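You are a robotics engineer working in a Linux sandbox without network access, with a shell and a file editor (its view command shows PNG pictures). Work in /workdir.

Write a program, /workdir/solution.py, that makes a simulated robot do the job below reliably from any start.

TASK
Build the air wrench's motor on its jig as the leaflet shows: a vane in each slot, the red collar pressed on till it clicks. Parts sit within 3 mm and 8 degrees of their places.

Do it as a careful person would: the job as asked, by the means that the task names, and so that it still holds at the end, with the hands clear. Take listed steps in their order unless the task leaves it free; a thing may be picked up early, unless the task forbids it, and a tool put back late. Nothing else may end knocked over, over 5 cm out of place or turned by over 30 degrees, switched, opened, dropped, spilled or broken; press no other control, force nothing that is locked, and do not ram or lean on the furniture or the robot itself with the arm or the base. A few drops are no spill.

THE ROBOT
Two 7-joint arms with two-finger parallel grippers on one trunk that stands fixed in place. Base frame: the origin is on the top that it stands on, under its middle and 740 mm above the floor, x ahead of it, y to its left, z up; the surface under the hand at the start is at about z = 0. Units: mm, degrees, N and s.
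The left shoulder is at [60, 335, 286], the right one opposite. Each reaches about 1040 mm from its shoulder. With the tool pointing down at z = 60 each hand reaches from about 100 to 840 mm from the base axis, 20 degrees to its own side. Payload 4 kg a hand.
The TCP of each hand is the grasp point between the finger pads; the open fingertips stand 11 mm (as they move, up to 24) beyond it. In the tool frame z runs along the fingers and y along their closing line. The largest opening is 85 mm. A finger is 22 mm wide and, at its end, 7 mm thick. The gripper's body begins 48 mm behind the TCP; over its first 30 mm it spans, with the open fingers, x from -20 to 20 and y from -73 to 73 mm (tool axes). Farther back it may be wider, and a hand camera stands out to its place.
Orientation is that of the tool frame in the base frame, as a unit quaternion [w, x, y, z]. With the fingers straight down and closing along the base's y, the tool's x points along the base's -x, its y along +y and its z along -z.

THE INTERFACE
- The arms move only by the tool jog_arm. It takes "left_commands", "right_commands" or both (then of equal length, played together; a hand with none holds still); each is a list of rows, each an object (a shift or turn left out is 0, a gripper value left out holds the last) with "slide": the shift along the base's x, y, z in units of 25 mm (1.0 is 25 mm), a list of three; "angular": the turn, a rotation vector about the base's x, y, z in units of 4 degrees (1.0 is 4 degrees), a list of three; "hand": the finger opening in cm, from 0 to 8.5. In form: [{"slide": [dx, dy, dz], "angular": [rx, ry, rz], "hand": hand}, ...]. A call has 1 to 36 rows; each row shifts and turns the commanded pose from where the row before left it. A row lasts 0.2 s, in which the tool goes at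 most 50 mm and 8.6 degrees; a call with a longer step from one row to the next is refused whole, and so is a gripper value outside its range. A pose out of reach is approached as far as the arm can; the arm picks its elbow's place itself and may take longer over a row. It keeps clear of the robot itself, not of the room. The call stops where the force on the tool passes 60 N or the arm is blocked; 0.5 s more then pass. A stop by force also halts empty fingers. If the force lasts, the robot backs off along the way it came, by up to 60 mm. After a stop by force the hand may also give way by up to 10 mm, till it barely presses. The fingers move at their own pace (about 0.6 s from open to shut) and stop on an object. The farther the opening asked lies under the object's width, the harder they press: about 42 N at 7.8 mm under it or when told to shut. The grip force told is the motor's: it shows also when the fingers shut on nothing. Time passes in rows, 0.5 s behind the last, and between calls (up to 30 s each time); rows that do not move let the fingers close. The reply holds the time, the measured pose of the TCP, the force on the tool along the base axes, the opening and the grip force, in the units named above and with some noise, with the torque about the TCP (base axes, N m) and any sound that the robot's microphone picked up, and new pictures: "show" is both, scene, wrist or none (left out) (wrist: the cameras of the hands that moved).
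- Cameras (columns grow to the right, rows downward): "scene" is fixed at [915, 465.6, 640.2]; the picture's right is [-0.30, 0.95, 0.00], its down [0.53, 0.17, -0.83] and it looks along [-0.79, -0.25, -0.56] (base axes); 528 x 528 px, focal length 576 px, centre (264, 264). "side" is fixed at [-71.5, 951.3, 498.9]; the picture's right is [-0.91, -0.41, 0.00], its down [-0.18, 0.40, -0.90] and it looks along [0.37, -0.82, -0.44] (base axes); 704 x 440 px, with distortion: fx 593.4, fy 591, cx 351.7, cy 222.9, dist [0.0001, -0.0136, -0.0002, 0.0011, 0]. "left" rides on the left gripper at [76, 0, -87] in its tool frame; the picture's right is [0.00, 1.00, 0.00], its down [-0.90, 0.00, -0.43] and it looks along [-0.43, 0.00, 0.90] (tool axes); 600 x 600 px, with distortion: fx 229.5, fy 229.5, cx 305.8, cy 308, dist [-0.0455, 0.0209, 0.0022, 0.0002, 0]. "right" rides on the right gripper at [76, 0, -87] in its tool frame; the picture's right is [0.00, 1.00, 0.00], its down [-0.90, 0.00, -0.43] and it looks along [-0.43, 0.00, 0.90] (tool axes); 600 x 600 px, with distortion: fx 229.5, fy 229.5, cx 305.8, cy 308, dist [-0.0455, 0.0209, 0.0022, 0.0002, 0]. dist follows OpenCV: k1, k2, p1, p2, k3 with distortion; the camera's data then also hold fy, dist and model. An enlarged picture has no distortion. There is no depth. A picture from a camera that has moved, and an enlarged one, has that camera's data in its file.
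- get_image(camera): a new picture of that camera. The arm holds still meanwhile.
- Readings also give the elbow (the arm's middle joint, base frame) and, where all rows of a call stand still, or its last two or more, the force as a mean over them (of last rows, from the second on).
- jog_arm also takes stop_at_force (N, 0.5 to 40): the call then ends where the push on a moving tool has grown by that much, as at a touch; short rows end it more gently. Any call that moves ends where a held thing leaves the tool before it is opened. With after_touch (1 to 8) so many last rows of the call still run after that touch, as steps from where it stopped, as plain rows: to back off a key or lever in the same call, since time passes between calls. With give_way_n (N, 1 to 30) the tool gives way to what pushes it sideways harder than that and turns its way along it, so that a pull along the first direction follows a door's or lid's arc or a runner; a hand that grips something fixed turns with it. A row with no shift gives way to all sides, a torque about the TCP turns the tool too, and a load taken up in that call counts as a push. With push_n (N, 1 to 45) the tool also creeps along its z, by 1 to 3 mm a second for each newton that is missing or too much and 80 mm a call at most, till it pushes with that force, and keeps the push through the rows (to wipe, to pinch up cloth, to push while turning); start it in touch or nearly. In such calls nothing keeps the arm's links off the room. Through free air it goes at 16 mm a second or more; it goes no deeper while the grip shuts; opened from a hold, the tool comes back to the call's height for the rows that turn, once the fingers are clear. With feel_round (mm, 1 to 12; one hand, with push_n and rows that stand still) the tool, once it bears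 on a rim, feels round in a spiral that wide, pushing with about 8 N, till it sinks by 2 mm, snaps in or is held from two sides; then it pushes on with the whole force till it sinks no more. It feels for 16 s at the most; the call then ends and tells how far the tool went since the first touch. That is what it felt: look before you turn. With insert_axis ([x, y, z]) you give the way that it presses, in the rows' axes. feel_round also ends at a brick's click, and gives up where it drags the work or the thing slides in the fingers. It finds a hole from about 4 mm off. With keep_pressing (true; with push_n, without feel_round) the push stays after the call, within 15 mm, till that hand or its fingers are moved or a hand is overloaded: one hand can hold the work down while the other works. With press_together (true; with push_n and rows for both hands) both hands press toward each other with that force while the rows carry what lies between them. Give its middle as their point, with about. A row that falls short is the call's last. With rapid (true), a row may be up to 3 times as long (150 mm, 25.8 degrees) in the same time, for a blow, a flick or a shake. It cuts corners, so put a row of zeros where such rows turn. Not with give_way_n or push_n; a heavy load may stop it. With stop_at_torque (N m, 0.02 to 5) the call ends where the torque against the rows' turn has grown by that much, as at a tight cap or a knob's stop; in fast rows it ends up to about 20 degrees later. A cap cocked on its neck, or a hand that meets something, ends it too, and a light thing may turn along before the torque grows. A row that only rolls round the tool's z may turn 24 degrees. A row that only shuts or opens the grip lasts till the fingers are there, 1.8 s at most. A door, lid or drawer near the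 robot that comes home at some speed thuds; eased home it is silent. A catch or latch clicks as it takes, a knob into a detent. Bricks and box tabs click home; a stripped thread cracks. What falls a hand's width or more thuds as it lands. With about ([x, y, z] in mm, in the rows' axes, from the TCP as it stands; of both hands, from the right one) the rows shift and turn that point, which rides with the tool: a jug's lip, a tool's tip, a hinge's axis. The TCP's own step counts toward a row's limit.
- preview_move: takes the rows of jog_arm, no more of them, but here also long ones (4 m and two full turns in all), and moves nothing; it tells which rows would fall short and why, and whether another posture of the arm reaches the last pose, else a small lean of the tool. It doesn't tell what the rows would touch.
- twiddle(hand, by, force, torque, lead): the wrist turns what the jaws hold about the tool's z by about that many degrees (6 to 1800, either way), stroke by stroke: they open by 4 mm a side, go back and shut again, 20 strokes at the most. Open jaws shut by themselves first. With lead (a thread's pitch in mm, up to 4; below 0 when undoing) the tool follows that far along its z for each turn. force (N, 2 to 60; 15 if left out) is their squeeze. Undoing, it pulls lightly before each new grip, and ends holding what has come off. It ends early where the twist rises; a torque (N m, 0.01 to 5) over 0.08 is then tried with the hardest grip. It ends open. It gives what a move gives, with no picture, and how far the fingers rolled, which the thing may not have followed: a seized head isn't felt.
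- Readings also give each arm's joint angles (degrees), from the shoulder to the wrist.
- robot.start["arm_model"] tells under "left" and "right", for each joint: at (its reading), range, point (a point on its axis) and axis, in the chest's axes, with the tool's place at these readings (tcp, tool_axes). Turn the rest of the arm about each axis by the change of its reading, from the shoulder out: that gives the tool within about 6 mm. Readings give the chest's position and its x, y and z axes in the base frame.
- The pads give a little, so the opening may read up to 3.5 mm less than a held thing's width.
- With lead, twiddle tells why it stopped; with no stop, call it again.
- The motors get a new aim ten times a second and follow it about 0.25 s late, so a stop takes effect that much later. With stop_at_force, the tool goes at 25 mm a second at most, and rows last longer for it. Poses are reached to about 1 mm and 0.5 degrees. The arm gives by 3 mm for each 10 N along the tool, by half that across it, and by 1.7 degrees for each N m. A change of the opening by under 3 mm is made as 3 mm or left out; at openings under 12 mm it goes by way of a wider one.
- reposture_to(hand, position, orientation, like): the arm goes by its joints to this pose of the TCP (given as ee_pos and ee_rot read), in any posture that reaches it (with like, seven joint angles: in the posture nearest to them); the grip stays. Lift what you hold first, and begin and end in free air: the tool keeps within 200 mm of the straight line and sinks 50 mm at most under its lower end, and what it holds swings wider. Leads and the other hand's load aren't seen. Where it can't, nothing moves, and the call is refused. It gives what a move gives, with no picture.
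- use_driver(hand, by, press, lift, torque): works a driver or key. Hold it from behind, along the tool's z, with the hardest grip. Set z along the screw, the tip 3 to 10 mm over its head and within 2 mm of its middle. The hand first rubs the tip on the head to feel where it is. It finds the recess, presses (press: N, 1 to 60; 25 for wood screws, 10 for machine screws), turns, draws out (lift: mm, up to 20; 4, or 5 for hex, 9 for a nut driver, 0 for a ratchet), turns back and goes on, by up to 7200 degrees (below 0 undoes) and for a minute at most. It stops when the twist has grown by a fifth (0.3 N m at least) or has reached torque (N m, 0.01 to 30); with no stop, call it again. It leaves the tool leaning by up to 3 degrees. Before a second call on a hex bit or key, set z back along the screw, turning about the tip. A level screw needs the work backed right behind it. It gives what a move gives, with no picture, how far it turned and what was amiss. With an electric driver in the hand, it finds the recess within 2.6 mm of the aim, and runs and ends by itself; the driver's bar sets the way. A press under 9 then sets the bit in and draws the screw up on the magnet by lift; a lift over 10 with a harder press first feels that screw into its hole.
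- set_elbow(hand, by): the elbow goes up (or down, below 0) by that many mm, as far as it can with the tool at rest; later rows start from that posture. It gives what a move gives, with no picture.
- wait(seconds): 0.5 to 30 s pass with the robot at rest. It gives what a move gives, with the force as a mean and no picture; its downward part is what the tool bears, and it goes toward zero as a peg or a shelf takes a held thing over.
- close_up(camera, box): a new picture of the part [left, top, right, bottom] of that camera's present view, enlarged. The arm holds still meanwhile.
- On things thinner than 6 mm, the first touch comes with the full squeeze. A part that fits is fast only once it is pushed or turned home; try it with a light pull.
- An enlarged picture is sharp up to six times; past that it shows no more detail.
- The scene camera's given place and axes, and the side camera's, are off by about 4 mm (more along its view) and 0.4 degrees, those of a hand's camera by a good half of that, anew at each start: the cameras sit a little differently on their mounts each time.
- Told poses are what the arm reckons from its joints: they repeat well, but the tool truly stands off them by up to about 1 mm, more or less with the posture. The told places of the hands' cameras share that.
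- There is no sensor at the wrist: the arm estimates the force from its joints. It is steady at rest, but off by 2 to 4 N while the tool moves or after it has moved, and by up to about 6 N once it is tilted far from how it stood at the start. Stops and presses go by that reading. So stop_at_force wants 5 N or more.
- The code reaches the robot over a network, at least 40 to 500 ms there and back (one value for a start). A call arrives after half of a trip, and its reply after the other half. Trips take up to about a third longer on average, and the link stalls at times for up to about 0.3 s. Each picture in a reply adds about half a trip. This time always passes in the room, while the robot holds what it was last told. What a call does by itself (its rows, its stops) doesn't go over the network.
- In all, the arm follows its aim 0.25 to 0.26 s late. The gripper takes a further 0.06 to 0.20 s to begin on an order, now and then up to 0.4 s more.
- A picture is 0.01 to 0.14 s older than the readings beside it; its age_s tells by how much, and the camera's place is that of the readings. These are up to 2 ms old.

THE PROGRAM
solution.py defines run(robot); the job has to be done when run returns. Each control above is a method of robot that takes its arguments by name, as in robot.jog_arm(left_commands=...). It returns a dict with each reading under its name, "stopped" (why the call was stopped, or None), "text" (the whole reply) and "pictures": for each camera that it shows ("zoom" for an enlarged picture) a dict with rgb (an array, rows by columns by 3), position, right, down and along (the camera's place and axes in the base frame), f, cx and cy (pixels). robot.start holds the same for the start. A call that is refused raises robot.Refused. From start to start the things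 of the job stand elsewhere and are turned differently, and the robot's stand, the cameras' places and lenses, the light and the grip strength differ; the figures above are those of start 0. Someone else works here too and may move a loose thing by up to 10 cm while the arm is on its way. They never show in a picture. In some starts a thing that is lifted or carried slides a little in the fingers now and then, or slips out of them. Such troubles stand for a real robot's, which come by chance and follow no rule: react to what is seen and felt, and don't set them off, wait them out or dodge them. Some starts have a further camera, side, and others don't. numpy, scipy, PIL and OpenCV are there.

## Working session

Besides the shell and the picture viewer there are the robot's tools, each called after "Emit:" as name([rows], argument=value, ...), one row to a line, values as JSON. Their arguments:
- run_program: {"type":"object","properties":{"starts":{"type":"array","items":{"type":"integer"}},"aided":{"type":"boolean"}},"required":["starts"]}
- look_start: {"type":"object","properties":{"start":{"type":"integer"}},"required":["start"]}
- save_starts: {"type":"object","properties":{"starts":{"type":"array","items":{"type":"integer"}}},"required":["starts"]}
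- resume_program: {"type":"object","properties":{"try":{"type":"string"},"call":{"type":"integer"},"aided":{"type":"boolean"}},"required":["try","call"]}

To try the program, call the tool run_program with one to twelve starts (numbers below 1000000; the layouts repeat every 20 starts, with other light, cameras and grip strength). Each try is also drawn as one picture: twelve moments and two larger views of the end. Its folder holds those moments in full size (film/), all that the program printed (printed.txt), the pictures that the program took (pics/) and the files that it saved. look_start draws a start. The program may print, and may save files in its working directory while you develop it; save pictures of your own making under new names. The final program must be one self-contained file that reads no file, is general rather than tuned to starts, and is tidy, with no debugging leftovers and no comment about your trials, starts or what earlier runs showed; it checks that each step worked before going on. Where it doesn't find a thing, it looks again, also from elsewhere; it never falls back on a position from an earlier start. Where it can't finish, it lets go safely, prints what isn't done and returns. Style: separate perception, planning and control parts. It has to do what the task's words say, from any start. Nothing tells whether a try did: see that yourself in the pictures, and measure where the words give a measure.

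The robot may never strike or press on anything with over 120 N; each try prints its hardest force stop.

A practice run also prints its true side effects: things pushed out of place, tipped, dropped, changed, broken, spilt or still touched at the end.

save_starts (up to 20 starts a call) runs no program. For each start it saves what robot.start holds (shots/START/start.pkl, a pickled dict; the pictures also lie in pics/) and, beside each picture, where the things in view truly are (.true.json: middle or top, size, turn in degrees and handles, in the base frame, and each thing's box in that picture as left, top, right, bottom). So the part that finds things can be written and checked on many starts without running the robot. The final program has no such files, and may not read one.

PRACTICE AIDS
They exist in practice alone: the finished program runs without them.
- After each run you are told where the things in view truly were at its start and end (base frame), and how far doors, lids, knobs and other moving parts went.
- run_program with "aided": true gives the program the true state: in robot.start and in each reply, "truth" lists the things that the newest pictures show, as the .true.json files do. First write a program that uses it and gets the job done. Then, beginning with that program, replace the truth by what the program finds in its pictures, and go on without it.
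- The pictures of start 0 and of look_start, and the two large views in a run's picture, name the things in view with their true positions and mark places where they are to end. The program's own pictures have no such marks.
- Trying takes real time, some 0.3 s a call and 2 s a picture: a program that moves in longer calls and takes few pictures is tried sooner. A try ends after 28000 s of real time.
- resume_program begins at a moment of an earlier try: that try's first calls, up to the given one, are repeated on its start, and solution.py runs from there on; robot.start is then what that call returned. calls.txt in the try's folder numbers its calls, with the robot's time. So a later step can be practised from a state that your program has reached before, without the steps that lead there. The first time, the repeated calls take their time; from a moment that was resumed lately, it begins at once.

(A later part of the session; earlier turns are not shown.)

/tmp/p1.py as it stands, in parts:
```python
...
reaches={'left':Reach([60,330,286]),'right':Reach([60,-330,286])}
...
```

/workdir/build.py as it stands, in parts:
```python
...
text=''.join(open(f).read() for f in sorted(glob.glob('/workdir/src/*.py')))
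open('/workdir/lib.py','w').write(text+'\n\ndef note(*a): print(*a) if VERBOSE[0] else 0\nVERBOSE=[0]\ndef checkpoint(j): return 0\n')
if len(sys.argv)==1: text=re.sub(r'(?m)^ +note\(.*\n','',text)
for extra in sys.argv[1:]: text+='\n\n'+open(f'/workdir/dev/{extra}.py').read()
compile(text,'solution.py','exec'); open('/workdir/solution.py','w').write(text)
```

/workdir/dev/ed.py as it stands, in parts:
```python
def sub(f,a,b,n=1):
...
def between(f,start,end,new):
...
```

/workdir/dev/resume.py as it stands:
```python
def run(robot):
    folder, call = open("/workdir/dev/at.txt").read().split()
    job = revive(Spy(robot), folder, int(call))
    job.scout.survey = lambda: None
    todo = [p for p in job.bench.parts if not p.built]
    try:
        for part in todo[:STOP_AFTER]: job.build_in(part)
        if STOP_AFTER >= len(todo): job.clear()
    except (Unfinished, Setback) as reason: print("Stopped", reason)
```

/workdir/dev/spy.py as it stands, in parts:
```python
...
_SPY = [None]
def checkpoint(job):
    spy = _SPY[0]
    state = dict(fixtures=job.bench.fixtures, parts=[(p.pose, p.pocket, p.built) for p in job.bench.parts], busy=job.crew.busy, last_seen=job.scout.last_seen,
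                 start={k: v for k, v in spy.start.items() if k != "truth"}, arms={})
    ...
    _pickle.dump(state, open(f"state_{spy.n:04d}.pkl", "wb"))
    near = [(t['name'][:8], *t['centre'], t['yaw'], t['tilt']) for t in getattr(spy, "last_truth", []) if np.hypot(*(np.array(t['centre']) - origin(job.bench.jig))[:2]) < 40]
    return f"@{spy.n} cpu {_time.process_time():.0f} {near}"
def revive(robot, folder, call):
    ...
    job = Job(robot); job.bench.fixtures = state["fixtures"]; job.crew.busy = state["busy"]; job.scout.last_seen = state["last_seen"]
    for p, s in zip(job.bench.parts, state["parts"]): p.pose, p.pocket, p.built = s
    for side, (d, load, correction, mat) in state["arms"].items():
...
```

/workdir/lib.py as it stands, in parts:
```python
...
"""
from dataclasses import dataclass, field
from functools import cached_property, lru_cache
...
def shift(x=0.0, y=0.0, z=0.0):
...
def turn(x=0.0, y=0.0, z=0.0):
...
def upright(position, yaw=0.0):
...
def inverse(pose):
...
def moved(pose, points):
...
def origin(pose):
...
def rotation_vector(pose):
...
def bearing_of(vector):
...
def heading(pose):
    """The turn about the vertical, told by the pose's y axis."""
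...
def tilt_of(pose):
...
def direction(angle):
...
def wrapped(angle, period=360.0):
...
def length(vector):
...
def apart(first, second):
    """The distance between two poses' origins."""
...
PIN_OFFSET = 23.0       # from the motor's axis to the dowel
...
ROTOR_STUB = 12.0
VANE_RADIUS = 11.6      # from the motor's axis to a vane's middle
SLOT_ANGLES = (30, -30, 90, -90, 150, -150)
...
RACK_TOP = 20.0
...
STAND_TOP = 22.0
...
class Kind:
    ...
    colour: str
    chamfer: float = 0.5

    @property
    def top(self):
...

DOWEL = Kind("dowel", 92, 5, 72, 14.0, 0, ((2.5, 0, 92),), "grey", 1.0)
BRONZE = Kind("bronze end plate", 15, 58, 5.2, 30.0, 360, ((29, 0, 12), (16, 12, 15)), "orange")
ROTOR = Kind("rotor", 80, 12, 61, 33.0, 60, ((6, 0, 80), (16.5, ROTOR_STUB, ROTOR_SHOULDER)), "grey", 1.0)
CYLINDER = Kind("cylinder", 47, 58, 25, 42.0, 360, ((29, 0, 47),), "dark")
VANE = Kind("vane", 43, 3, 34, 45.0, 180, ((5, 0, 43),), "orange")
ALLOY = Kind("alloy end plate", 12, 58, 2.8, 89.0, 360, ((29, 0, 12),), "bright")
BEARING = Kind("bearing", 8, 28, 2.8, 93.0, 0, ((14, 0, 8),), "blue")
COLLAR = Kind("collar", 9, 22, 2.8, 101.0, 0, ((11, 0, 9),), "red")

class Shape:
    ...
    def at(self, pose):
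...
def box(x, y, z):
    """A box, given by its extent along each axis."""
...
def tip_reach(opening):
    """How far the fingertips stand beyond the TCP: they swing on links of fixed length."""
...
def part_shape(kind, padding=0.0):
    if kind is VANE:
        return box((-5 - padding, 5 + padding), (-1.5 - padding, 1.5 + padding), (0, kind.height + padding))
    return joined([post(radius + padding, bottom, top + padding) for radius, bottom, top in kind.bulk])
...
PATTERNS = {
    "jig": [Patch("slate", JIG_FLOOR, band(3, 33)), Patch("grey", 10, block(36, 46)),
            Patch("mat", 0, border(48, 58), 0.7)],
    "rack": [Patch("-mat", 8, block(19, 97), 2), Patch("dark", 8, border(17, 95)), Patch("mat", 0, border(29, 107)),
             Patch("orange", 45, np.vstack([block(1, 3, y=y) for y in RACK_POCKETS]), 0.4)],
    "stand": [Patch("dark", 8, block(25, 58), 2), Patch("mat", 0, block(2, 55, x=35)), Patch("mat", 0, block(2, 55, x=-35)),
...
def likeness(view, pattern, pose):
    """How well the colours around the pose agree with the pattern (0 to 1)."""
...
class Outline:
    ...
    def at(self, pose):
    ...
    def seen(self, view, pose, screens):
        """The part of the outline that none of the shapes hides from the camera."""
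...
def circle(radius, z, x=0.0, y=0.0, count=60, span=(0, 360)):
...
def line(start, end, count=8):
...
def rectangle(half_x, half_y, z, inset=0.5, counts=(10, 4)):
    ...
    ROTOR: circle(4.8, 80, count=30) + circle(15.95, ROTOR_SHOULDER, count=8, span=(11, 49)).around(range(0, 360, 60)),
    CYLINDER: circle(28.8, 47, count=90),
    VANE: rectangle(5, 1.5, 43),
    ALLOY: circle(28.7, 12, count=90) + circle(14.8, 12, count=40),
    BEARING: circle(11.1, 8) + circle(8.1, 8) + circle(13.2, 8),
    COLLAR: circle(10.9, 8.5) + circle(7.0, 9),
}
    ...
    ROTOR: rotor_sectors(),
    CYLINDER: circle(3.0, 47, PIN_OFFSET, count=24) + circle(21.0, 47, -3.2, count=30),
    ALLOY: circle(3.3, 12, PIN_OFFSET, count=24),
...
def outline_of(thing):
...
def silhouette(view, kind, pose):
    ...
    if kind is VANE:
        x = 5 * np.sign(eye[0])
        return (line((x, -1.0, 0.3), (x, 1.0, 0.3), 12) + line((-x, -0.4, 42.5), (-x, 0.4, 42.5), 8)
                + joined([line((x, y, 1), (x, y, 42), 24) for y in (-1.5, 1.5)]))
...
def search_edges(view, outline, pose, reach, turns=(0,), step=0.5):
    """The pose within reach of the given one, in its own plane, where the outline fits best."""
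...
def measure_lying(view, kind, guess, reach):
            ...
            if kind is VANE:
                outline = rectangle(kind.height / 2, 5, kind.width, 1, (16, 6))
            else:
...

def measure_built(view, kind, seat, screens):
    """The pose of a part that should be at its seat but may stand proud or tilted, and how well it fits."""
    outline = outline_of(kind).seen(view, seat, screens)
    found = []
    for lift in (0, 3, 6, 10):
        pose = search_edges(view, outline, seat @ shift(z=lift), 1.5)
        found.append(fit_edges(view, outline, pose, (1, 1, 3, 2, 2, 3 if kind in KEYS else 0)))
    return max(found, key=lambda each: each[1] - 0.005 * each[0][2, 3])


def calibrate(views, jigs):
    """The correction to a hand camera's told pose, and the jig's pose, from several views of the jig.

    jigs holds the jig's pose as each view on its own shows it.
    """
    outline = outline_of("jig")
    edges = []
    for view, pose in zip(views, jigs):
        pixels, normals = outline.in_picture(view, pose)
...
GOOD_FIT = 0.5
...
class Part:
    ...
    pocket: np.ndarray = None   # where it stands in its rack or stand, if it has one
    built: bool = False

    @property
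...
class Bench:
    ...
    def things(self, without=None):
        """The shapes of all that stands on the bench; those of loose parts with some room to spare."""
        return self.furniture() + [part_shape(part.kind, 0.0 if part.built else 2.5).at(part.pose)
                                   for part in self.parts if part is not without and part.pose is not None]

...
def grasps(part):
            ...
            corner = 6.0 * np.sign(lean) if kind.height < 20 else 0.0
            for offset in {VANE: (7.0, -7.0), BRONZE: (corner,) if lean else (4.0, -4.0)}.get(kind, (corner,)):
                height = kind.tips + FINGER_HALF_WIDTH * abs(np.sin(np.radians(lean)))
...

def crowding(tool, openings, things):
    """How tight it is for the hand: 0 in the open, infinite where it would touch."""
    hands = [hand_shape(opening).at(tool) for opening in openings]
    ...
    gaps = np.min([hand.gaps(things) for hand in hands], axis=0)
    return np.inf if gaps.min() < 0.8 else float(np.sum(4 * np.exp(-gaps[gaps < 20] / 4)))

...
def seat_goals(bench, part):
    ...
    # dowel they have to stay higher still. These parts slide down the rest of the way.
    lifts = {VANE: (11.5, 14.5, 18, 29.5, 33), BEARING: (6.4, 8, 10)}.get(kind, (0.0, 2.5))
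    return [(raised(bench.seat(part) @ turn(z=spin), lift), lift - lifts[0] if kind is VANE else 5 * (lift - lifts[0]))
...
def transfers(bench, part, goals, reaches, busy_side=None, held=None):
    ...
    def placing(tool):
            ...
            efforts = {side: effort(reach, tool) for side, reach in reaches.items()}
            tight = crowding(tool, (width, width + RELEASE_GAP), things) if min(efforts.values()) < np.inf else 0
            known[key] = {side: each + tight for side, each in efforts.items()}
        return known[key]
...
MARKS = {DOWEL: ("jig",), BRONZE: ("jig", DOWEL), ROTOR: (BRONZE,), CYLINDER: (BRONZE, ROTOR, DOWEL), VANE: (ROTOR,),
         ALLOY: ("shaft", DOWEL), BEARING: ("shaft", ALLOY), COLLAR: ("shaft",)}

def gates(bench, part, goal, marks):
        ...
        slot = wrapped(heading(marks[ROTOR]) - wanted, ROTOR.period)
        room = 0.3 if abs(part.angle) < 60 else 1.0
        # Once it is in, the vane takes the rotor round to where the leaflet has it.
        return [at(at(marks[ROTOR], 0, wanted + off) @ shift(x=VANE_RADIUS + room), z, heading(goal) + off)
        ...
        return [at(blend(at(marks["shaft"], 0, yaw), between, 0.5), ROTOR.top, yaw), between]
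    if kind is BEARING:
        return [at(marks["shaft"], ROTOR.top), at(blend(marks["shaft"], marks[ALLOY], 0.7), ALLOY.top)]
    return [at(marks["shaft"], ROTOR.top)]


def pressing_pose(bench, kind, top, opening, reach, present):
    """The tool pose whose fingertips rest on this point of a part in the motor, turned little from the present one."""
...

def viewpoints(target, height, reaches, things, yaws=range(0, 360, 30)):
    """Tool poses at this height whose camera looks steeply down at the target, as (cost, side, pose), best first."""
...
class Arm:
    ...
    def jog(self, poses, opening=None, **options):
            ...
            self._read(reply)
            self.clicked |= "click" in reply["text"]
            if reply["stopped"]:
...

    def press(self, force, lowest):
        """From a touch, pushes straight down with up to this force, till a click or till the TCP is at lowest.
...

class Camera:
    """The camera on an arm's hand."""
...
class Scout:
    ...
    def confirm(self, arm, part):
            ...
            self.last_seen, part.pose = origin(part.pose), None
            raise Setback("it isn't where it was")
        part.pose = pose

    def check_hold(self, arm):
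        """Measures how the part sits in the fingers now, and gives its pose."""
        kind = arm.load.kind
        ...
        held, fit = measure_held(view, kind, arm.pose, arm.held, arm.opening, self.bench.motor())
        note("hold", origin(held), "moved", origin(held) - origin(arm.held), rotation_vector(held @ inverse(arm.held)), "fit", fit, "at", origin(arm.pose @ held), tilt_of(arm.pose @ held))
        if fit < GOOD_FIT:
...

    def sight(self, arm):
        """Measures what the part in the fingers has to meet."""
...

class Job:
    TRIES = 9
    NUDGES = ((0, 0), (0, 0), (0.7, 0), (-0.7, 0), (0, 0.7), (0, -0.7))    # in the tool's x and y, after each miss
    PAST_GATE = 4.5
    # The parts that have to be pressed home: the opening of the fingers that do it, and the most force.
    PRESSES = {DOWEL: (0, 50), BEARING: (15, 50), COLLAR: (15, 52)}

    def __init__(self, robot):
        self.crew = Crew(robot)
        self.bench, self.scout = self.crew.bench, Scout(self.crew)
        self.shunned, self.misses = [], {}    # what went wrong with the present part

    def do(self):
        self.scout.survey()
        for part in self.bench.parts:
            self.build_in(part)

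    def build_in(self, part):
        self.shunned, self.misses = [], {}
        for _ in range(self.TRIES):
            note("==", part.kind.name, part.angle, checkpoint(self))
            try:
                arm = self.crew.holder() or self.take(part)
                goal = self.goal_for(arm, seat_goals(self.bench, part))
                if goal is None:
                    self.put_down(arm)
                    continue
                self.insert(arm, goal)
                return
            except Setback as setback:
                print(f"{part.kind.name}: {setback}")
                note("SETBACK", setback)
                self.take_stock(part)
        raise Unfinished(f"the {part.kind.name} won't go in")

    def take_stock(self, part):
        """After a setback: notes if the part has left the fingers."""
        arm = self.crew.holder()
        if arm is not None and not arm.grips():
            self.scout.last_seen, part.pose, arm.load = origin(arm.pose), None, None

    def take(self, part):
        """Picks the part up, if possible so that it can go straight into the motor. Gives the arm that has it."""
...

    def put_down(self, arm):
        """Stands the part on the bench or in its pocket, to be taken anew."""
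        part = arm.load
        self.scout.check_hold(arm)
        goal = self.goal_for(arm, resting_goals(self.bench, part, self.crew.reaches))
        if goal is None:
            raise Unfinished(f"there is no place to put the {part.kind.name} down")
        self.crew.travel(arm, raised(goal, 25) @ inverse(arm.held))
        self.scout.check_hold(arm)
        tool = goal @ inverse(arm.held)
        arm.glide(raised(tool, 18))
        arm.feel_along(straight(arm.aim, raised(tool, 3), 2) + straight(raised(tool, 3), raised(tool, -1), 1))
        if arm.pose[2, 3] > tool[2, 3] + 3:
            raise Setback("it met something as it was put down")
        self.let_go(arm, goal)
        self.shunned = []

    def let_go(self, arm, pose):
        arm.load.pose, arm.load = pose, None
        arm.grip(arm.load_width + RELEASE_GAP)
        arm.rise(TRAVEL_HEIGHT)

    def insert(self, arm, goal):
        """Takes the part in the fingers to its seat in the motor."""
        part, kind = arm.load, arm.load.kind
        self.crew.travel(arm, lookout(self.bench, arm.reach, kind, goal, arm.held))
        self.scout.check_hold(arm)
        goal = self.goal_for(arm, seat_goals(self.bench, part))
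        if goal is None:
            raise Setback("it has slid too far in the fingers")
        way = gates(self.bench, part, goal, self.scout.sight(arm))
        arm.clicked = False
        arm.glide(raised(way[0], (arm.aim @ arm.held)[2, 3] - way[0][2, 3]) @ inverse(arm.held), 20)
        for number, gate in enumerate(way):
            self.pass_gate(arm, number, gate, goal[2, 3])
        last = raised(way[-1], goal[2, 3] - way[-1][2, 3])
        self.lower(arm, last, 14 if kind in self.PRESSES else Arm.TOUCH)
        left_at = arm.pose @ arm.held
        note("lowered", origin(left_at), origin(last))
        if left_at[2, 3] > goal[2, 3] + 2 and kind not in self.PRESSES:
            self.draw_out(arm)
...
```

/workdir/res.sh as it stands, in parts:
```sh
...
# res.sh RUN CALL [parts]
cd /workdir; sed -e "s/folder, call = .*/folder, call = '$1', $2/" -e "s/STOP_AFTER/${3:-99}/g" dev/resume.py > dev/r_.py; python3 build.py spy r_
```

View /workdir/v/a.png

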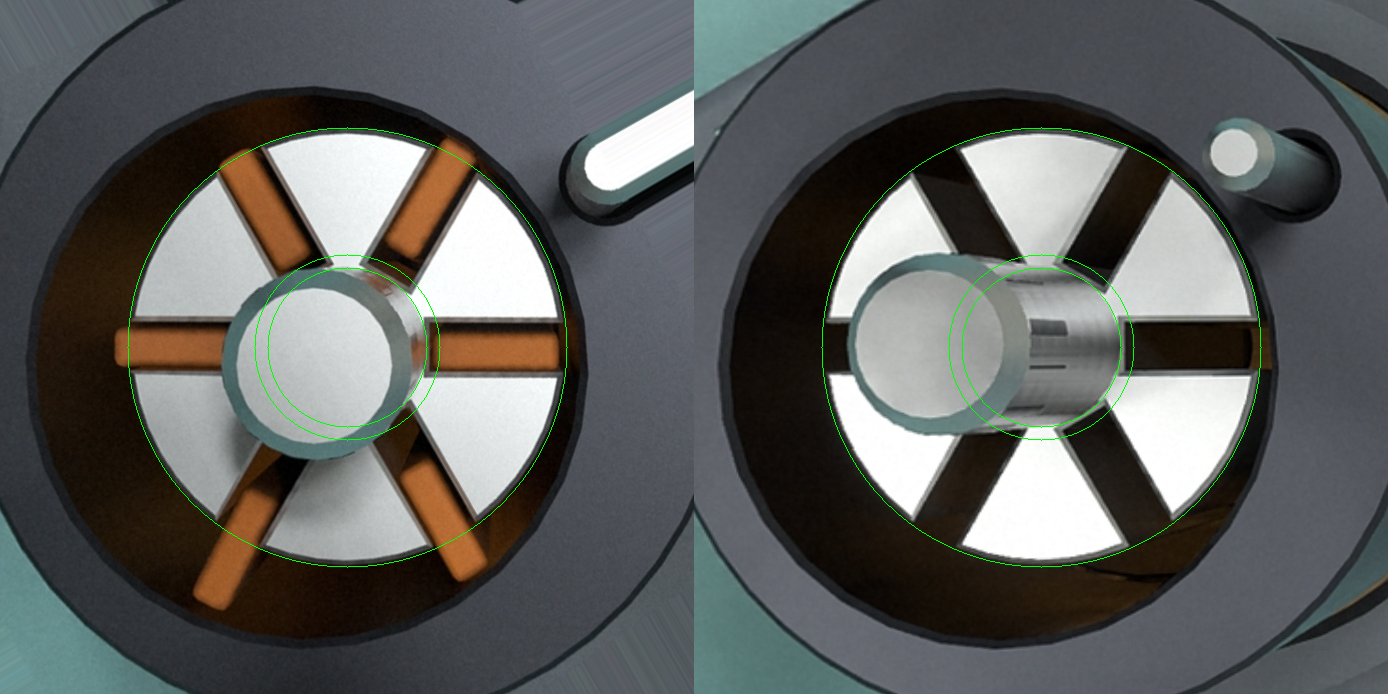

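```bash
cd /workdir && cat > /tmp/e.py <<'EOF'
import sys; sys.path.insert(0,'/workdir/dev')
from ed import *
# geometry
sub('src/10_head.py','VANE_RADIUS = 11.6      #','VANE_RADIUS = 11.6      #')
sub('src/10_head.py','((5, 0, 43),), "orange")','((4.75, 0, 43),), "orange")')
sub('src/11_shapes.py','''        return box((-5 - padding, 5 + padding), (-1.5 - padding, 1.5 + padding), (0, kind.height + padding))''',
'''        half_x, half_y = kind.bulk[0][0] + padding, kind.width / 2 + padding
        return box((-half_x, half_x), (-half_y, half_y), (0, kind.height + padding))''')
# edges
sub('src/22_edges.py','CYLINDER: circle(28.8, 47, count=90),','CYLINDER: circle(28.6, 47, count=90),')
sub('src/22_edges.py','VANE: rectangle(5, 1.5, 43),','VANE: rectangle(4.5, 1.5, 43),')
sub('src/22_edges.py','circle(28.7, 12, count=90) + circle(14.8, 12, count=40)','circle(28.45, 12, count=90) + circle(14.55, 12, count=40)')
sub('src/22_edges.py','circle(11.1, 8) + circle(8.1, 8) + circle(13.2, 8)','circle(6.7, 8, count=40) + circle(8.85, 8) + circle(11.0, 8) + circle(13.4, 8)')
sub('src/22_edges.py','circle(10.9, 8.5) + circle(7.0, 9)','circle(10.25, 9) + circle(6.9, 9)')
sub('src/22_edges.py','circle(21.0, 47, -3.2, count=30)','circle(20.9, 47, -3.1, count=30)')
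sub('src/22_edges.py','x = 5 * np.sign(eye[0])','x = 4.6 * np.sign(eye[0])')
sub('src/22_edges.py','line((x, -1.0, 0.3), (x, 1.0, 0.3), 12) + line((-x, -0.4, 42.5), (-x, 0.4, 42.5), 8)','line((x, -1.0, 0.2), (x, 1.0, 0.2), 12) + line((-x, -0.4, 42.8), (-x, 0.4, 42.8), 8)')
sub('src/22_edges.py','rectangle(kind.height / 2, 5, kind.width, 1, (16, 6))','rectangle(kind.height / 2, 4.6, kind.width, 1, (16, 6))')
between('src/22_edges.py','def measure_built','def calibrate','''def measure_built(view, kind, seat, screens):
    """The pose of a part that should be at its seat, and how well it fits.

    A vane may stand out of its slot and the dowel may lean; a big part may stand proud or tilted.
    """
    if kind is VANE:
        return measure(view, kind, seat @ shift(x=3), (4.25, 1.0), SMALL_TURNS, screens)
    if kind.pressed:
        return measure(view, kind, seat, 6 if kind is DOWEL else 2, (0,), screens)
    outline = outline_of(kind).seen(view, seat, screens + [part_shape(kind).at(seat)] * (kind is ROTOR))
    found = []
    for lift in (0, 3, 6, 10, 15):
        pose = search_edges(view, outline, seat @ shift(z=lift), 1.5)
        found.append(fit_edges(view, outline, pose, (1, 1, 3, 2, 2, 3)))
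    return max(found, key=lambda each: each[1] - 0.005 * each[0][2, 3])


''')
sub('src/10_head.py','''    chamfer: float = 0.5
''','''    chamfer: float = 0.5
    pressed: bool = False    # whether it is a push fit
''')
sub('src/10_head.py','((2.5, 0, 92),), "grey", 1.0)','((2.5, 0, 92),), "grey", 1.0, pressed=True)')
sub('src/10_head.py','((14, 0, 8),), "blue")','((14, 0, 8),), "blue", pressed=True)')
sub('src/10_head.py','((11, 0, 9),), "red")','((11, 0, 9),), "red", pressed=True)')
# room
sub('src/30_room.py','''    built: bool = False
''','''    inserted: bool = False      # it has been let go into the motor
    built: bool = False         # it has been found to sit right there
''')
sub('src/30_room.py','''        return self.furniture() + [part_shape(part.kind, 0.0 if part.built else 2.5).at(part.pose)
                                   for part in self.parts if part is not without and part.pose is not None]''',
'''        return self.furniture() + self.motor(without) + [
            part_shape(part.kind, 2.5).at(part.pose) for part in self.parts
            if part is not without and not part.built and part.pose is not None]''')
# plans
sub('src/31_plans.py','{VANE: (7.0, -7.0)','{VANE: (8.0, -8.0)')
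sub('src/31_plans.py','''def crowding(tool, openings, things):
    """How tight it is for the hand: 0 in the open, infinite where it would touch."""''','''def crowding(tool, openings, things, least=1.2):
    """How tight it is for the hand: 0 in the open, infinite with less than the least gap."""''')
sub('src/31_plans.py','gaps.min() < 0.8 else','gaps.min() < least else')
sub('src/31_plans.py','''            tight = crowding(tool, (width, width + RELEASE_GAP), things) if min(efforts.values()) < np.inf else 0
''','''            reached = min(efforts.values()) < np.inf
            tight = crowding(tool, (width, width + RELEASE_GAP), things, 0.2 if held else 1.2) if reached else 0
''')
sub('src/31_plans.py','(11.5, 14.5, 18, 29.5, 33)','(11.5, 14.5, 18, 22, 29.5, 33, 36)')
sub('src/31_plans.py','''        room = 0.3 if abs(part.angle) < 60 else 1.0
''','''        room = 0.0 if abs(part.angle) < 60 else 0.3
''')
sub('src/31_plans.py','BEARING: ("shaft", ALLOY)','BEARING: ("shaft",)')
sub('src/31_plans.py','''    if kind is BEARING:
        return [at(marks["shaft"], ROTOR.top), at(blend(marks["shaft"], marks[ALLOY], 0.7), ALLOY.top)]
''','')
between('src/31_plans.py','def pressing_pose','def viewpoints','''def pressing_pose(bench, part, opening, reach, present):
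    """The tool pose whose fingertips rest on the part's top once it is home, turned little from the present one."""
    top, dowel = origin(bench.seat(part) @ shift(z=part.kind.height)), part_shape(DOWEL).at(bench.seat(bench.part(DOWEL)))

    def cost(tool):
        tight = 0.0 if part.kind is DOWEL else crowding(tool, (opening,), [dowel])
        return effort(reach, tool) + tight + abs(reach.roll(tool) - reach.roll(present)) / 100

    return min((pointing_down(top + [0, 0, tip_reach(opening)], heading(present) + spin) for spin in range(0, 360, 15)), key=cost)


def rotor_stroke(bench, reaches, busy_side):
    """A turn of the rotor that takes every vane past the narrow side of the bore.

    Gives the arm's side, the tool pose that holds the shaft above the dowel, and the angle.
    """
    strokes = []
    for side, reach in reaches.items():
        position = origin(bench.jig) + [0, 0, DOWEL.top + 1 + tip_reach(ROTOR.width)]
        middle = pointing_down(position, bearing_of(position - reach.shoulder) + 180)
        strokes.append((effort(reach, middle) + 2.0 * (side != busy_side), side, middle @ turn(z=-120), -240.0))
    return min(strokes, key=lambda each: each[0])[1:]


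''')
# arm
between('src/40_arm.py','    def press(','class Camera','''    def press(self, force, lowest, home):
        """From a touch, pushes straight down with up to this force. Gives the height that the TCP reached.

        It ends early at a click, at the lowest height, or when the tool stands still at or below home.
        Under load the arm gives upward and outward from its shoulder; the aim makes up for both.
        """
        start, rest, outward = origin(self.pose), self.force, direction(self.reach.azimuth(self.pose))
        heights = [np.inf, np.inf, start[2]]
        for _ in range(30):
            load, bottomed = self.force - rest, heights[-1] < home and heights[-3] - heights[-1] < 0.4
            if self.clicked or bottomed or load[2] > force - 2 or heights[-1] < lowest:
                break
            more = min(force - load[2], 8.0)
            stray = (origin(self.pose) - start - self.SIDE_GIVE * load) * [1, 1, 0]
            step = -more * (self.OUTWARD_GIVE * outward + [0, 0, self.AXIAL_GIVE]) - 0.5 * stray
            stopped = self.jog(straight(self.aim, shift(*step) @ self.aim, 1.2))["stopped"]
            heights.append(self.pose[2, 3])
            if stopped:
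                break
        self.jog(straight(self.aim, shift(*(start + [0, 0, 1] - origin(self.aim))) @ self.aim, 2.5))
        return min(heights)


''')
sub('src/40_arm.py','''self.clicked |= "click" in reply["text"]''','''self.clicked |= any(sound in reply["text"] for sound in ("click", "snap"))''')
# scout
sub('src/41_scout.py','''            raise Setback("it isn't where it was")
        part.pose = pose
''','''            raise Setback("it isn't where it was")
        if part.pose is part.pocket:
            part.pocket = pose
        part.pose = pose
''')
between('src/41_scout.py','    def sight(',None,'''    def _view_of_top(self, arm, thing, pose):
        edges = moved(pose, outline_of(thing).points)
        return arm.camera.close(edges.mean(axis=0), np.ptp(edges, axis=0).max() + 28)

    def sight(self, arm, mark):
        """From above the motor, measures the jig, the rotor's shaft or a part that is built in."""
        part = None if mark == "jig" else self.bench.part(ROTOR if mark == "shaft" else mark)
        expected = self.bench.jig if part is None else self.bench.seat(part)
        pose, fit = measure(self._view_of_top(arm, mark, expected), mark, expected, 6 if mark is DOWEL else 3,
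                            any_turns(ROTOR) if mark is ROTOR else SMALL_TURNS,
                            [arm.shape().at(arm.pose), *self.bench.motor(without=part)])
        note("mark", getattr(mark, "name", mark), origin(inverse(expected) @ pose), heading(inverse(expected) @ pose), "fit", fit)
        if fit < GOOD_FIT:
            raise Setback(f"can't see the {getattr(mark, 'name', mark)}")
        return pose

    def _around_motor(self, arm):
        """Takes the camera to one place above the motor after another, beginning with where it is."""
        centre = origin(self.bench.jig)
        if length((origin(arm.pose) - centre)[:2]) < 90:
            yield
        for swing, ahead in ((0, 76), (100, 20), (-100, 20)):
            yaw = bearing_of(centre - arm.reach.shoulder) + np.clip(arm.roll, 160, 200) + swing
            if self._go(arm, pointing_down([*centre[:2], 155], yaw) @ shift(x=-ahead)):
                yield

    def check_seat(self, arm, part):
        """The pose of a part that was let go into the motor, or None if it isn't to be seen there."""
        kind, seat = part.kind, self.bench.seat(part)
        for _ in self._around_motor(arm):
            view = self._view_of_top(arm, kind, seat)
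            pose, fit = measure_built(view, kind, seat, [arm.shape().at(arm.pose), *self.bench.motor(without=part)])
            colours = likeness(view, PATTERNS[kind][:1], pose)
            note("seat", origin(inverse(seat) @ pose), rotation_vector(inverse(seat) @ pose), "fit", fit, "colours", colours)
            if fit > GOOD_FIT and colours > 0.02:
                return pose
        return None
''')
# job
between('src/42_job.py','class Job:','    def take(self','''class Job:
    TRIES = 12
    NUDGES = ((0, 0), (0, 0), (0.7, 0), (-0.7, 0), (0, 0.7), (0, -0.7))    # in the tool's x and y, after each miss
    PAST_GATE = 4.5
    LEEWAY = 1.8          # how far from its seat a part may end
    PRESSING_FORCE = 50.0
    SHAFT_GAP = 15.5      # the opening with which the fingers press beside the shaft

    def __init__(self, robot):
        self.crew = Crew(robot)
        self.bench, self.scout = self.crew.bench, Scout(self.crew)
        self.shunned, self.misses = [], Counter()    # what went wrong with the present part

    def do(self):
        self.scout.survey()
        for part in self.bench.parts:
            if part.kind is ALLOY:
                self.bed_vanes()
            self.build_in(part)

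    def build_in(self, part):
        self.shunned, self.misses = [], Counter()
        for arm in self.crew.arms.values():
            arm.clicked = False
        for _ in range(self.TRIES):
            note("==", part.kind.name, part.angle, checkpoint(self))
            try:
                if not part.inserted:
                    self.bring(part)
                if part.inserted:
                    self.secure(self.crew.arms[self.crew.busy], part)
                    part.built = True
                    return
            except Setback as setback:
                print(f"{part.kind.name}: {setback}")
                note("SETBACK", setback)
                self.take_stock(part)
        raise Unfinished(f"the {part.kind.name} won't go in")

    def take_stock(self, part):
        """After a setback: if the part has left the fingers, notes where to look for it first."""
        arm = self.crew.holder()
        if arm is not None and not arm.grips():
            where = arm.pose @ arm.held
            arm.load, part.pose, self.scout.last_seen = None, part.pocket, origin(where)
            part.inserted = length((origin(where) - origin(self.bench.seat(part)))[:2]) < 5
            arm.grip(arm.load_width + RELEASE_GAP)

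    def bring(self, part):
        """Takes the part into the motor or, if it can't go there as it is held, to where it can be taken better."""
        arm = self.crew.holder() or self.take(part)
        goal = self.goal_for(arm, seat_goals(self.bench, part))
        if goal is None:
            self.put_down(arm)
        else:
            self.insert(arm, goal)

    def secure(self, arm, part):
        """Presses the part home if it is a push fit, and makes sure that it sits as it should."""
        there = not part.kind.pressed or self.press_home(arm, part)
        pose = self.scout.check_seat(arm, part) if there else None
        if pose is None:
            part.inserted, part.pose, self.scout.last_seen = False, part.pocket, origin(self.bench.jig)
            raise Setback("it isn't in the motor")
        part.pose = pose
        if pose[2, 3] > part.kind.seat + self.LEEWAY or tilt_of(pose) > 3:
            part.inserted, part.pose = False, upright(origin(pose), heading(pose))
            raise Setback("it stands proud")

''')
between('src/42_job.py','    def put_down(',None,'''    def put_down(self, arm):
        """Stands the part on the bench or in its pocket, to be taken anew."""
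        part = arm.load
        self.scout.check_hold(arm)
        goal = self.goal_for(arm, resting_goals(self.bench, part, self.crew.reaches))
        if goal is None:
            raise Unfinished(f"there is no place to put the {part.kind.name} down")
        self.crew.travel(arm, raised(goal, 30) @ inverse(arm.held))
        self.scout.check_hold(arm)
        mouth = {VANE: RACK_TOP, DOWEL: STAND_TOP}.get(part.kind, 0.0)
        self.pass_gate(arm, "rest", raised(goal, mouth - goal[2, 3]), goal[2, 3])
        self.set_down(arm, goal, 1.5)
        self.shunned = []

    def insert(self, arm, goal):
        """Takes the part in the fingers down into the motor and lets it go."""
        part, kind = arm.load, arm.load.kind
        self.crew.travel(arm, lookout(self.bench, arm.reach, kind, goal, arm.held))
        self.scout.check_hold(arm)
        goal = self.goal_for(arm, seat_goals(self.bench, part))
        if goal is None:
            raise Setback("it has slid too far in the fingers")
        way = gates(self.bench, part, goal, {mark: self.scout.sight(arm, mark) for mark in MARKS[kind]})
        arm.glide(raised(way[0], (arm.aim @ arm.held)[2, 3] - way[0][2, 3]) @ inverse(arm.held), 20)
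        for number, gate in enumerate(way):
            self.pass_gate(arm, number, gate, goal[2, 3])
        last = raised(way[-1], goal[2, 3] - way[-1][2, 3])
        self.set_down(arm, last, 1.5 if goal[2, 3] < kind.seat + 1 else 0.0, tight=kind.pressed)
        part.inserted = True

    def lower(self, arm, pose, force=Arm.TOUCH):
        """Takes the part in the fingers down to this pose, unless it touches."""
        tool = pose @ inverse(arm.held)
        if arm.aim[2, 3] > tool[2, 3] + 0.3:
            sideways = length((origin(tool) - origin(arm.aim))[:2])
            near = blend(tool, arm.aim, min(1.0, 3.0 / apart(tool, arm.aim)))
            arm.feel_along(straight(arm.aim, near, 1.5 if sideways > 1.5 else 4) + straight(near, tool, 0.8), force)

    def pass_gate(self, arm, name, gate, lowest):
        """Takes the part through one narrow place, and makes sure that it is through."""
        nudge = self.NUDGES[self.misses[name] % len(self.NUDGES)]
        gate = shift(*(nudge[0] * direction(heading(arm.aim) + 180) + nudge[1] * direction(heading(arm.aim) + 90))) @ gate
        above, depth = (arm.aim @ arm.held)[2, 3] - gate[2, 3], min(self.PAST_GATE, gate[2, 3] - lowest)
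        # It lines up early, for the dowel is loose in its hole and easiest to set upright from high up.
        for height in [above - 8] * int(above > 13) + [2, -depth]:
            self.lower(arm, raised(gate, height))
        if depth > 3 and self.highest_edge(arm) > gate[2, 3] - 2:
            self.misses[name] += 1
            self.draw_out(arm)
            raise Setback("it didn't go in")

    def highest_edge(self, arm):
        """The height of the held part's underside. A wide one swings in the fingers before anything is felt."""
        if arm.load.kind.period != 360:
            return (arm.pose @ arm.held)[2, 3]
        pose = self.scout.check_hold(arm)
        return pose[2, 3] + PIN_OFFSET * np.sin(np.radians(tilt_of(pose)))

    def set_down(self, arm, pose, beyond, tight=False):
        """Lowers the part to this pose, or up to beyond it till it touches, and lets it go.

        A tight part is only started, as far as a light push takes it.
        """
        self.lower(arm, raised(pose, -beyond), 2 * Arm.TOUCH if tight else Arm.TOUCH)
        note("lowered", origin(arm.pose @ arm.held), origin(pose))
        if not tight and (arm.pose @ arm.held)[2, 3] > pose[2, 3] + 2:
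            self.draw_out(arm)
            raise Setback("it sticks on its way down")
        self.let_go(arm, pose)

    def let_go(self, arm, pose):
        arm.load.pose, arm.load = pose, None
        arm.grip(arm.load_width + RELEASE_GAP)
        arm.rise(TRAVEL_HEIGHT)

    def draw_out(self, arm):
        """Sets the part upright and lifts it clear."""
        pose = arm.aim @ arm.held
        level = upright(origin(pose) + [0, 0, 3], heading(pose))
        arm.follow(straight(arm.aim, level @ inverse(arm.held), 1))
        arm.rise(TRAVEL_HEIGHT - 6)

    def press_home(self, arm, part):
        """Presses a part down to its seat with the fingertips. Tells whether they found anything to press."""
        kind = part.kind
        opening = 0.0 if kind is DOWEL else self.SHAFT_GAP
        home = pressing_pose(self.bench, part, opening, arm.reach, arm.aim @ turn(z=70 * self.misses["press"]))
        self.crew.travel(arm, raised(home, TRAVEL_HEIGHT - kind.top), opening)
        if kind is not DOWEL:
            home[:2, 3] = self.scout.sight(arm, "shaft")[:2, 3]
        arm.glide(raised(home, TRAVEL_HEIGHT - 4 - kind.top))
        touched = not arm.feel_along(straight(arm.aim, raised(home, -3), 1.5))
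        note("touch", arm.pose[2, 3] - home[2, 3])
        lowest = home[2, 3] - 3
        proud = arm.press(self.PRESSING_FORCE, lowest, lowest if kind is COLLAR else home[2, 3] + 1) - home[2, 3] if touched else -3
        note("pressed", proud, arm.clicked)
        arm.rise(TRAVEL_HEIGHT)
        if proud > self.LEEWAY or (kind is COLLAR and touched and not arm.clicked):
            self.misses["press"] += 1
            raise Setback("it isn't home yet")
        return proud > -3

    def bed_vanes(self):
        """If a vane stands out of its slot, turns the rotor so that the bore pushes it back in."""
        vanes = [part for part in self.bench.parts if part.kind is VANE]
        for _ in range(4):
            note("== bed", [round(apart(vane.pose, self.bench.seat(vane)), 1) for vane in vanes], checkpoint(self))
            if all(apart(vane.pose, self.bench.seat(vane)) < self.LEEWAY for vane in vanes):
                return
            try:
                arm = self.turn_rotor()
                poses = [self.scout.check_seat(arm, vane) for vane in vanes]
                if any(pose is None for pose in poses):
                    raise Setback("can't see them all")
                for vane, pose in zip(vanes, poses):
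                    vane.pose = pose
            except Setback as setback:
                print(f"vanes: {setback}")
                note("SETBACK", setback)
        print("A vane may still stand out of its slot.")

    def turn_rotor(self):
        """Turns the rotor by its shaft, to end with its slots where the leaflet has them. Gives the arm."""
        side, tool, angle = rotor_stroke(self.bench, self.crew.reaches, self.crew.busy)
        arm = self.crew.use(side)
        self.crew.travel(arm, raised(tool, TRAVEL_HEIGHT - DOWEL.top), ROTOR.width + RELEASE_GAP)
        rotor = self.scout.sight(arm, ROTOR)
        tool[:2, 3] = rotor[:2, 3]
        angle -= wrapped(heading(rotor) - heading(self.bench.seat(self.bench.part(ROTOR))), ROTOR.period)
        arm.glide(raised(tool, 10))
        if not arm.feel_along(straight(arm.aim, tool, 1.5)):
            raise Setback("the fingers met something on their way down")
        arm.grip(0)
        arm.jog([tool @ turn(z=-share * angle) for share in np.linspace(0, 1, 60)])
        arm.grip(ROTOR.width + RELEASE_GAP)
        arm.rise(TRAVEL_HEIGHT)
        return arm

    def clear(self):
        """Takes the hands away, after putting down what they still hold."""
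        arm = self.crew.holder()
        if arm is not None:
            try:
                self.put_down(arm)
            except (Setback, Unfinished) as reason:
                print(f"Setting it down where it is: {reason}.")
        if arm is not None and arm.load is not None:
            arm.feel_along(straight(arm.aim, raised(arm.aim, -arm.shape().at(arm.aim).points[:, 2].min()), 4))
            self.let_go(arm, arm.pose @ arm.held)
        for arm in self.crew.arms.values():
            if not arm.parked:
                self.crew.park(arm)


def run(robot):
    job = Job(robot)
    for step in (job.do, job.clear):
        try:
            step()
        except (Unfinished, Setback, robot.Refused) as reason:
            print(f"Stopped: {reason}.")
    left = [part.kind.name for part in job.bench.parts if not part.built]
    print("Not built in: " + ", ".join(left) + "." if left else "The motor is built.")
''')
sub('src/10_head.py','from dataclasses import','from collections import Counter\nfrom dataclasses import')
sub('dev/spy.py','(p.pose, p.pocket, p.built) for p in job.bench.parts]','(p.pose, p.pocket, p.built, p.inserted) for p in job.bench.parts]')
sub('dev/spy.py','p.pose, p.pocket, p.built = s','p.pose, p.pocket, p.built, p.inserted = (*s, s[2])[:4]')
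sub('dev/resume.py','for part in todo[:STOP_AFTER]: job.build_in(part)','''for part in todo[:STOP_AFTER]:
            if part.kind is ALLOY: job.bed_vanes()
            job.build_in(part)''')
# log the truth of the held part relative to the measurement
sub('src/41_scout.py','''"at", origin(arm.pose @ held), tilt_of(arm.pose @ held))''','''"true", true_offset(kind, arm.pose @ held, arm.pose), "tilt", tilt_of(arm.pose @ held))''')
open('/workdir/dev/spy.py','a').write('''
def true_offset(kind, pose, tool):
    """true middle minus measured middle, in tool axes, and the true tilt"""
    middle = origin(pose @ shift(z=kind.height / 2))
    found = [t for t in getattr(_SPY[0], "last_truth", []) if kind.name.split()[0] in t["name"] and not (kind is ROTOR and "bearing" in t["name"])]
    if not found: return None
    t = min(found, key=lambda t: length(t["centre"] - middle))
    return np.round((t["centre"] - middle) @ tool[:3, :3], 1).tolist(), t["tilt"]
''')
sub('build.py','def checkpoint(j): return 0\\n','def checkpoint(j): return 0\\ndef true_offset(*a): return 0\\n')
sub('dev/spy.py','''    near = [(t['name'][:8], *t['centre'], t['yaw'], t['tilt']) for t in getattr(spy, "last_truth", []) if np.hypot(*(np.array(t['centre']) - origin(job.bench.jig))[:2]) < 40]
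''','''    jig = job.bench.jig
    near = " ".join("%s(%.0f,%.0f,%.0f y%.0f t%.0f)" % (t['name'].split()[-1][:3] if 'plate' not in t['name'] else t['name'][:3], *moved(inverse(jig), t['centre']), wrapped(t['yaw'] + 90 - heading(jig)), t['tilt']) for t in getattr(spy, "last_truth", []) if np.hypot(*(np.array(t['centre']) - origin(jig))[:2]) < 40)
''')
EOF
python3 /tmp/e.py && python3 build.py && cat > /tmp/fixstate.py <<'EOF'
import pickle,sys; sys.path.insert(0,'/workdir')
from lib import *
f='runs/021_start3/state_0378.pkl'; s=pickle.load(open(f,'rb')); p=list(s['parts'][8]); p[0]=p[0]@shift(x=5); s['parts'][8]=tuple(p); pickle.dump(s,open(f,'wb'))
EOF
python3 /tmp/fixstate.py; ./res.sh 021 378; cat /tmp/p1.py | head -40
```

```text
import sys; sys.path.insert(0,'/workdir/dev')
from tools import *
N={DOWEL:'long dowel',BRONZE:'bronze end plate',ROTOR:'slotted rotor',CYLINDER:'motor cylinder',ALLOY:'alloy end plate',BEARING:'rotor bearing',COLLAR:'snap collar'}
reaches={'left':Reach([60,330,286]),'right':Reach([60,-330,286])}
def bench_of(s):
    T,jig=truth(s); b=Bench([r.shoulder for r in reaches.values()])
    L=T['leaflet']
    b.fixtures=dict(jig=jig,rack=jig@shift(-45,-195),stand=jig@shift(70,180),leaflet=upright([*L['centre'][:2],0],L['yaw']+90)@shift(-96.5))
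    k=0
    for p in b.parts:
        if p.kind is VANE: p.pose=jig@shift(-45,-120-30*k,8)@turn(z=90); k+=1
        else:
            t=T[N[p.kind]]; p.pose=upright([*t['centre'][:2],8 if p.kind is DOWEL else 0],t['yaw']+90)
    return b
if __name__=='__main__':
  for s in map(int,sys.argv[1:]):
    b=bench_of(s); side=None; out=[]; t0=time.time()
    for p in b.parts:
        R=transfers(b,p,seat_goals(b,p),reaches,side)
        if not R: out.append(f'{p.kind.name[:4]}:NONE')
        else:
            t=R[0]; side=t.side; pick=p.pose@t.grasp; place=t.goal@t.grasp
            body=hand_shape(p.kind.width)+part_shape(p.kind).at(inverse(t.grasp))
            r=route(reaches[side],pick,reaches[side].roll(pick),raised(place,60),body,b.things(p),35)
            out.append(f"{p.kind.name[:4]}:{side[0]}{t.cost:.0f}"+(f"/l{180-tilt_of(t.grasp):.0f}" if tilt_of(t.grasp)<179 else '')+('^' if t.goal[2,3]>70 and p.kind is VANE else '')+('' if r else '/NOROUTE'))
        p.pose=b.seat(p); p.built=True
    print(s,' '.join(out),f'{time.time()-t0:.0f}s',flush=True)
```

Emit:
resume_program(try="021_start3", call=378, aided=true)

```text
start 3: the program ran to its end; ended at 986 s after 309 calls; force stops 0; side effects: none; picture: runs/023_start3/film.png
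truly, at the start (base frame, mm): long dowel middle [315.0, 160.0, 54.0], turned -90.0 degrees; bronze end plate middle [369.0, 336.0, 8.0], turned 65.0 degrees; slotted rotor middle [323.0, -38.0, 40.0], turned 93.0 degrees; motor cylinder middle [216.0, 354.0, 24.0], turned 130.0 degrees; fibre vane middle [200.0, -110.0, 30.0], turned -90.0 degrees; fibre vane middle [200.0, -140.0, 30.0], turned -90.0 degrees; fibre vane middle [200.0, -170.0, 30.0], turned -90.0 degrees; fibre vane middle [200.0, -200.0, 30.0], turned -90.0 degrees; fibre vane middle [200.0, -230.0, 30.0], turned -90.0 degrees; alloy end plate middle [325.0, -339.0, 6.0], turned -102.0 degrees; rotor bearing middle [379.0, 89.0, 4.0], turned -138.0 degrees; snap collar middle [34.0, -212.0, 5.0], turned -56.0 degrees; leaflet middle [533.0, -1.0, 133.0], turned -92.0 degrees; tool oil tin middle [607.0, -550.0, 55.0], turned -76.0 degrees
truly, at the end (base frame, mm): long dowel middle [268.0, 9.0, 60.0], turned -89.0 degrees; bronze end plate middle [245.0, 11.0, 38.0], turned -92.0 degrees; slotted rotor middle [245.0, 10.0, 73.0], turned -25.0 degrees; motor cylinder middle [245.0, 11.0, 66.0], turned -95.0 degrees; fibre vane middle [243.0, 26.0, 67.0], turned 103.0 degrees; fibre vane middle [256.0, 18.0, 67.0], turned 41.0 degrees; alloy end plate middle [245.0, 10.0, 95.0], turned -95.0 degrees; rotor bearing middle [245.0, 10.0, 97.0], turned -107.0 degrees; snap collar middle [245.0, 10.0, 106.0], turned -100.0 degrees
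vanes: can't see them all
vanes: can't see them all
vanes: can't see them all
A vane may still stand out of its slot.
```

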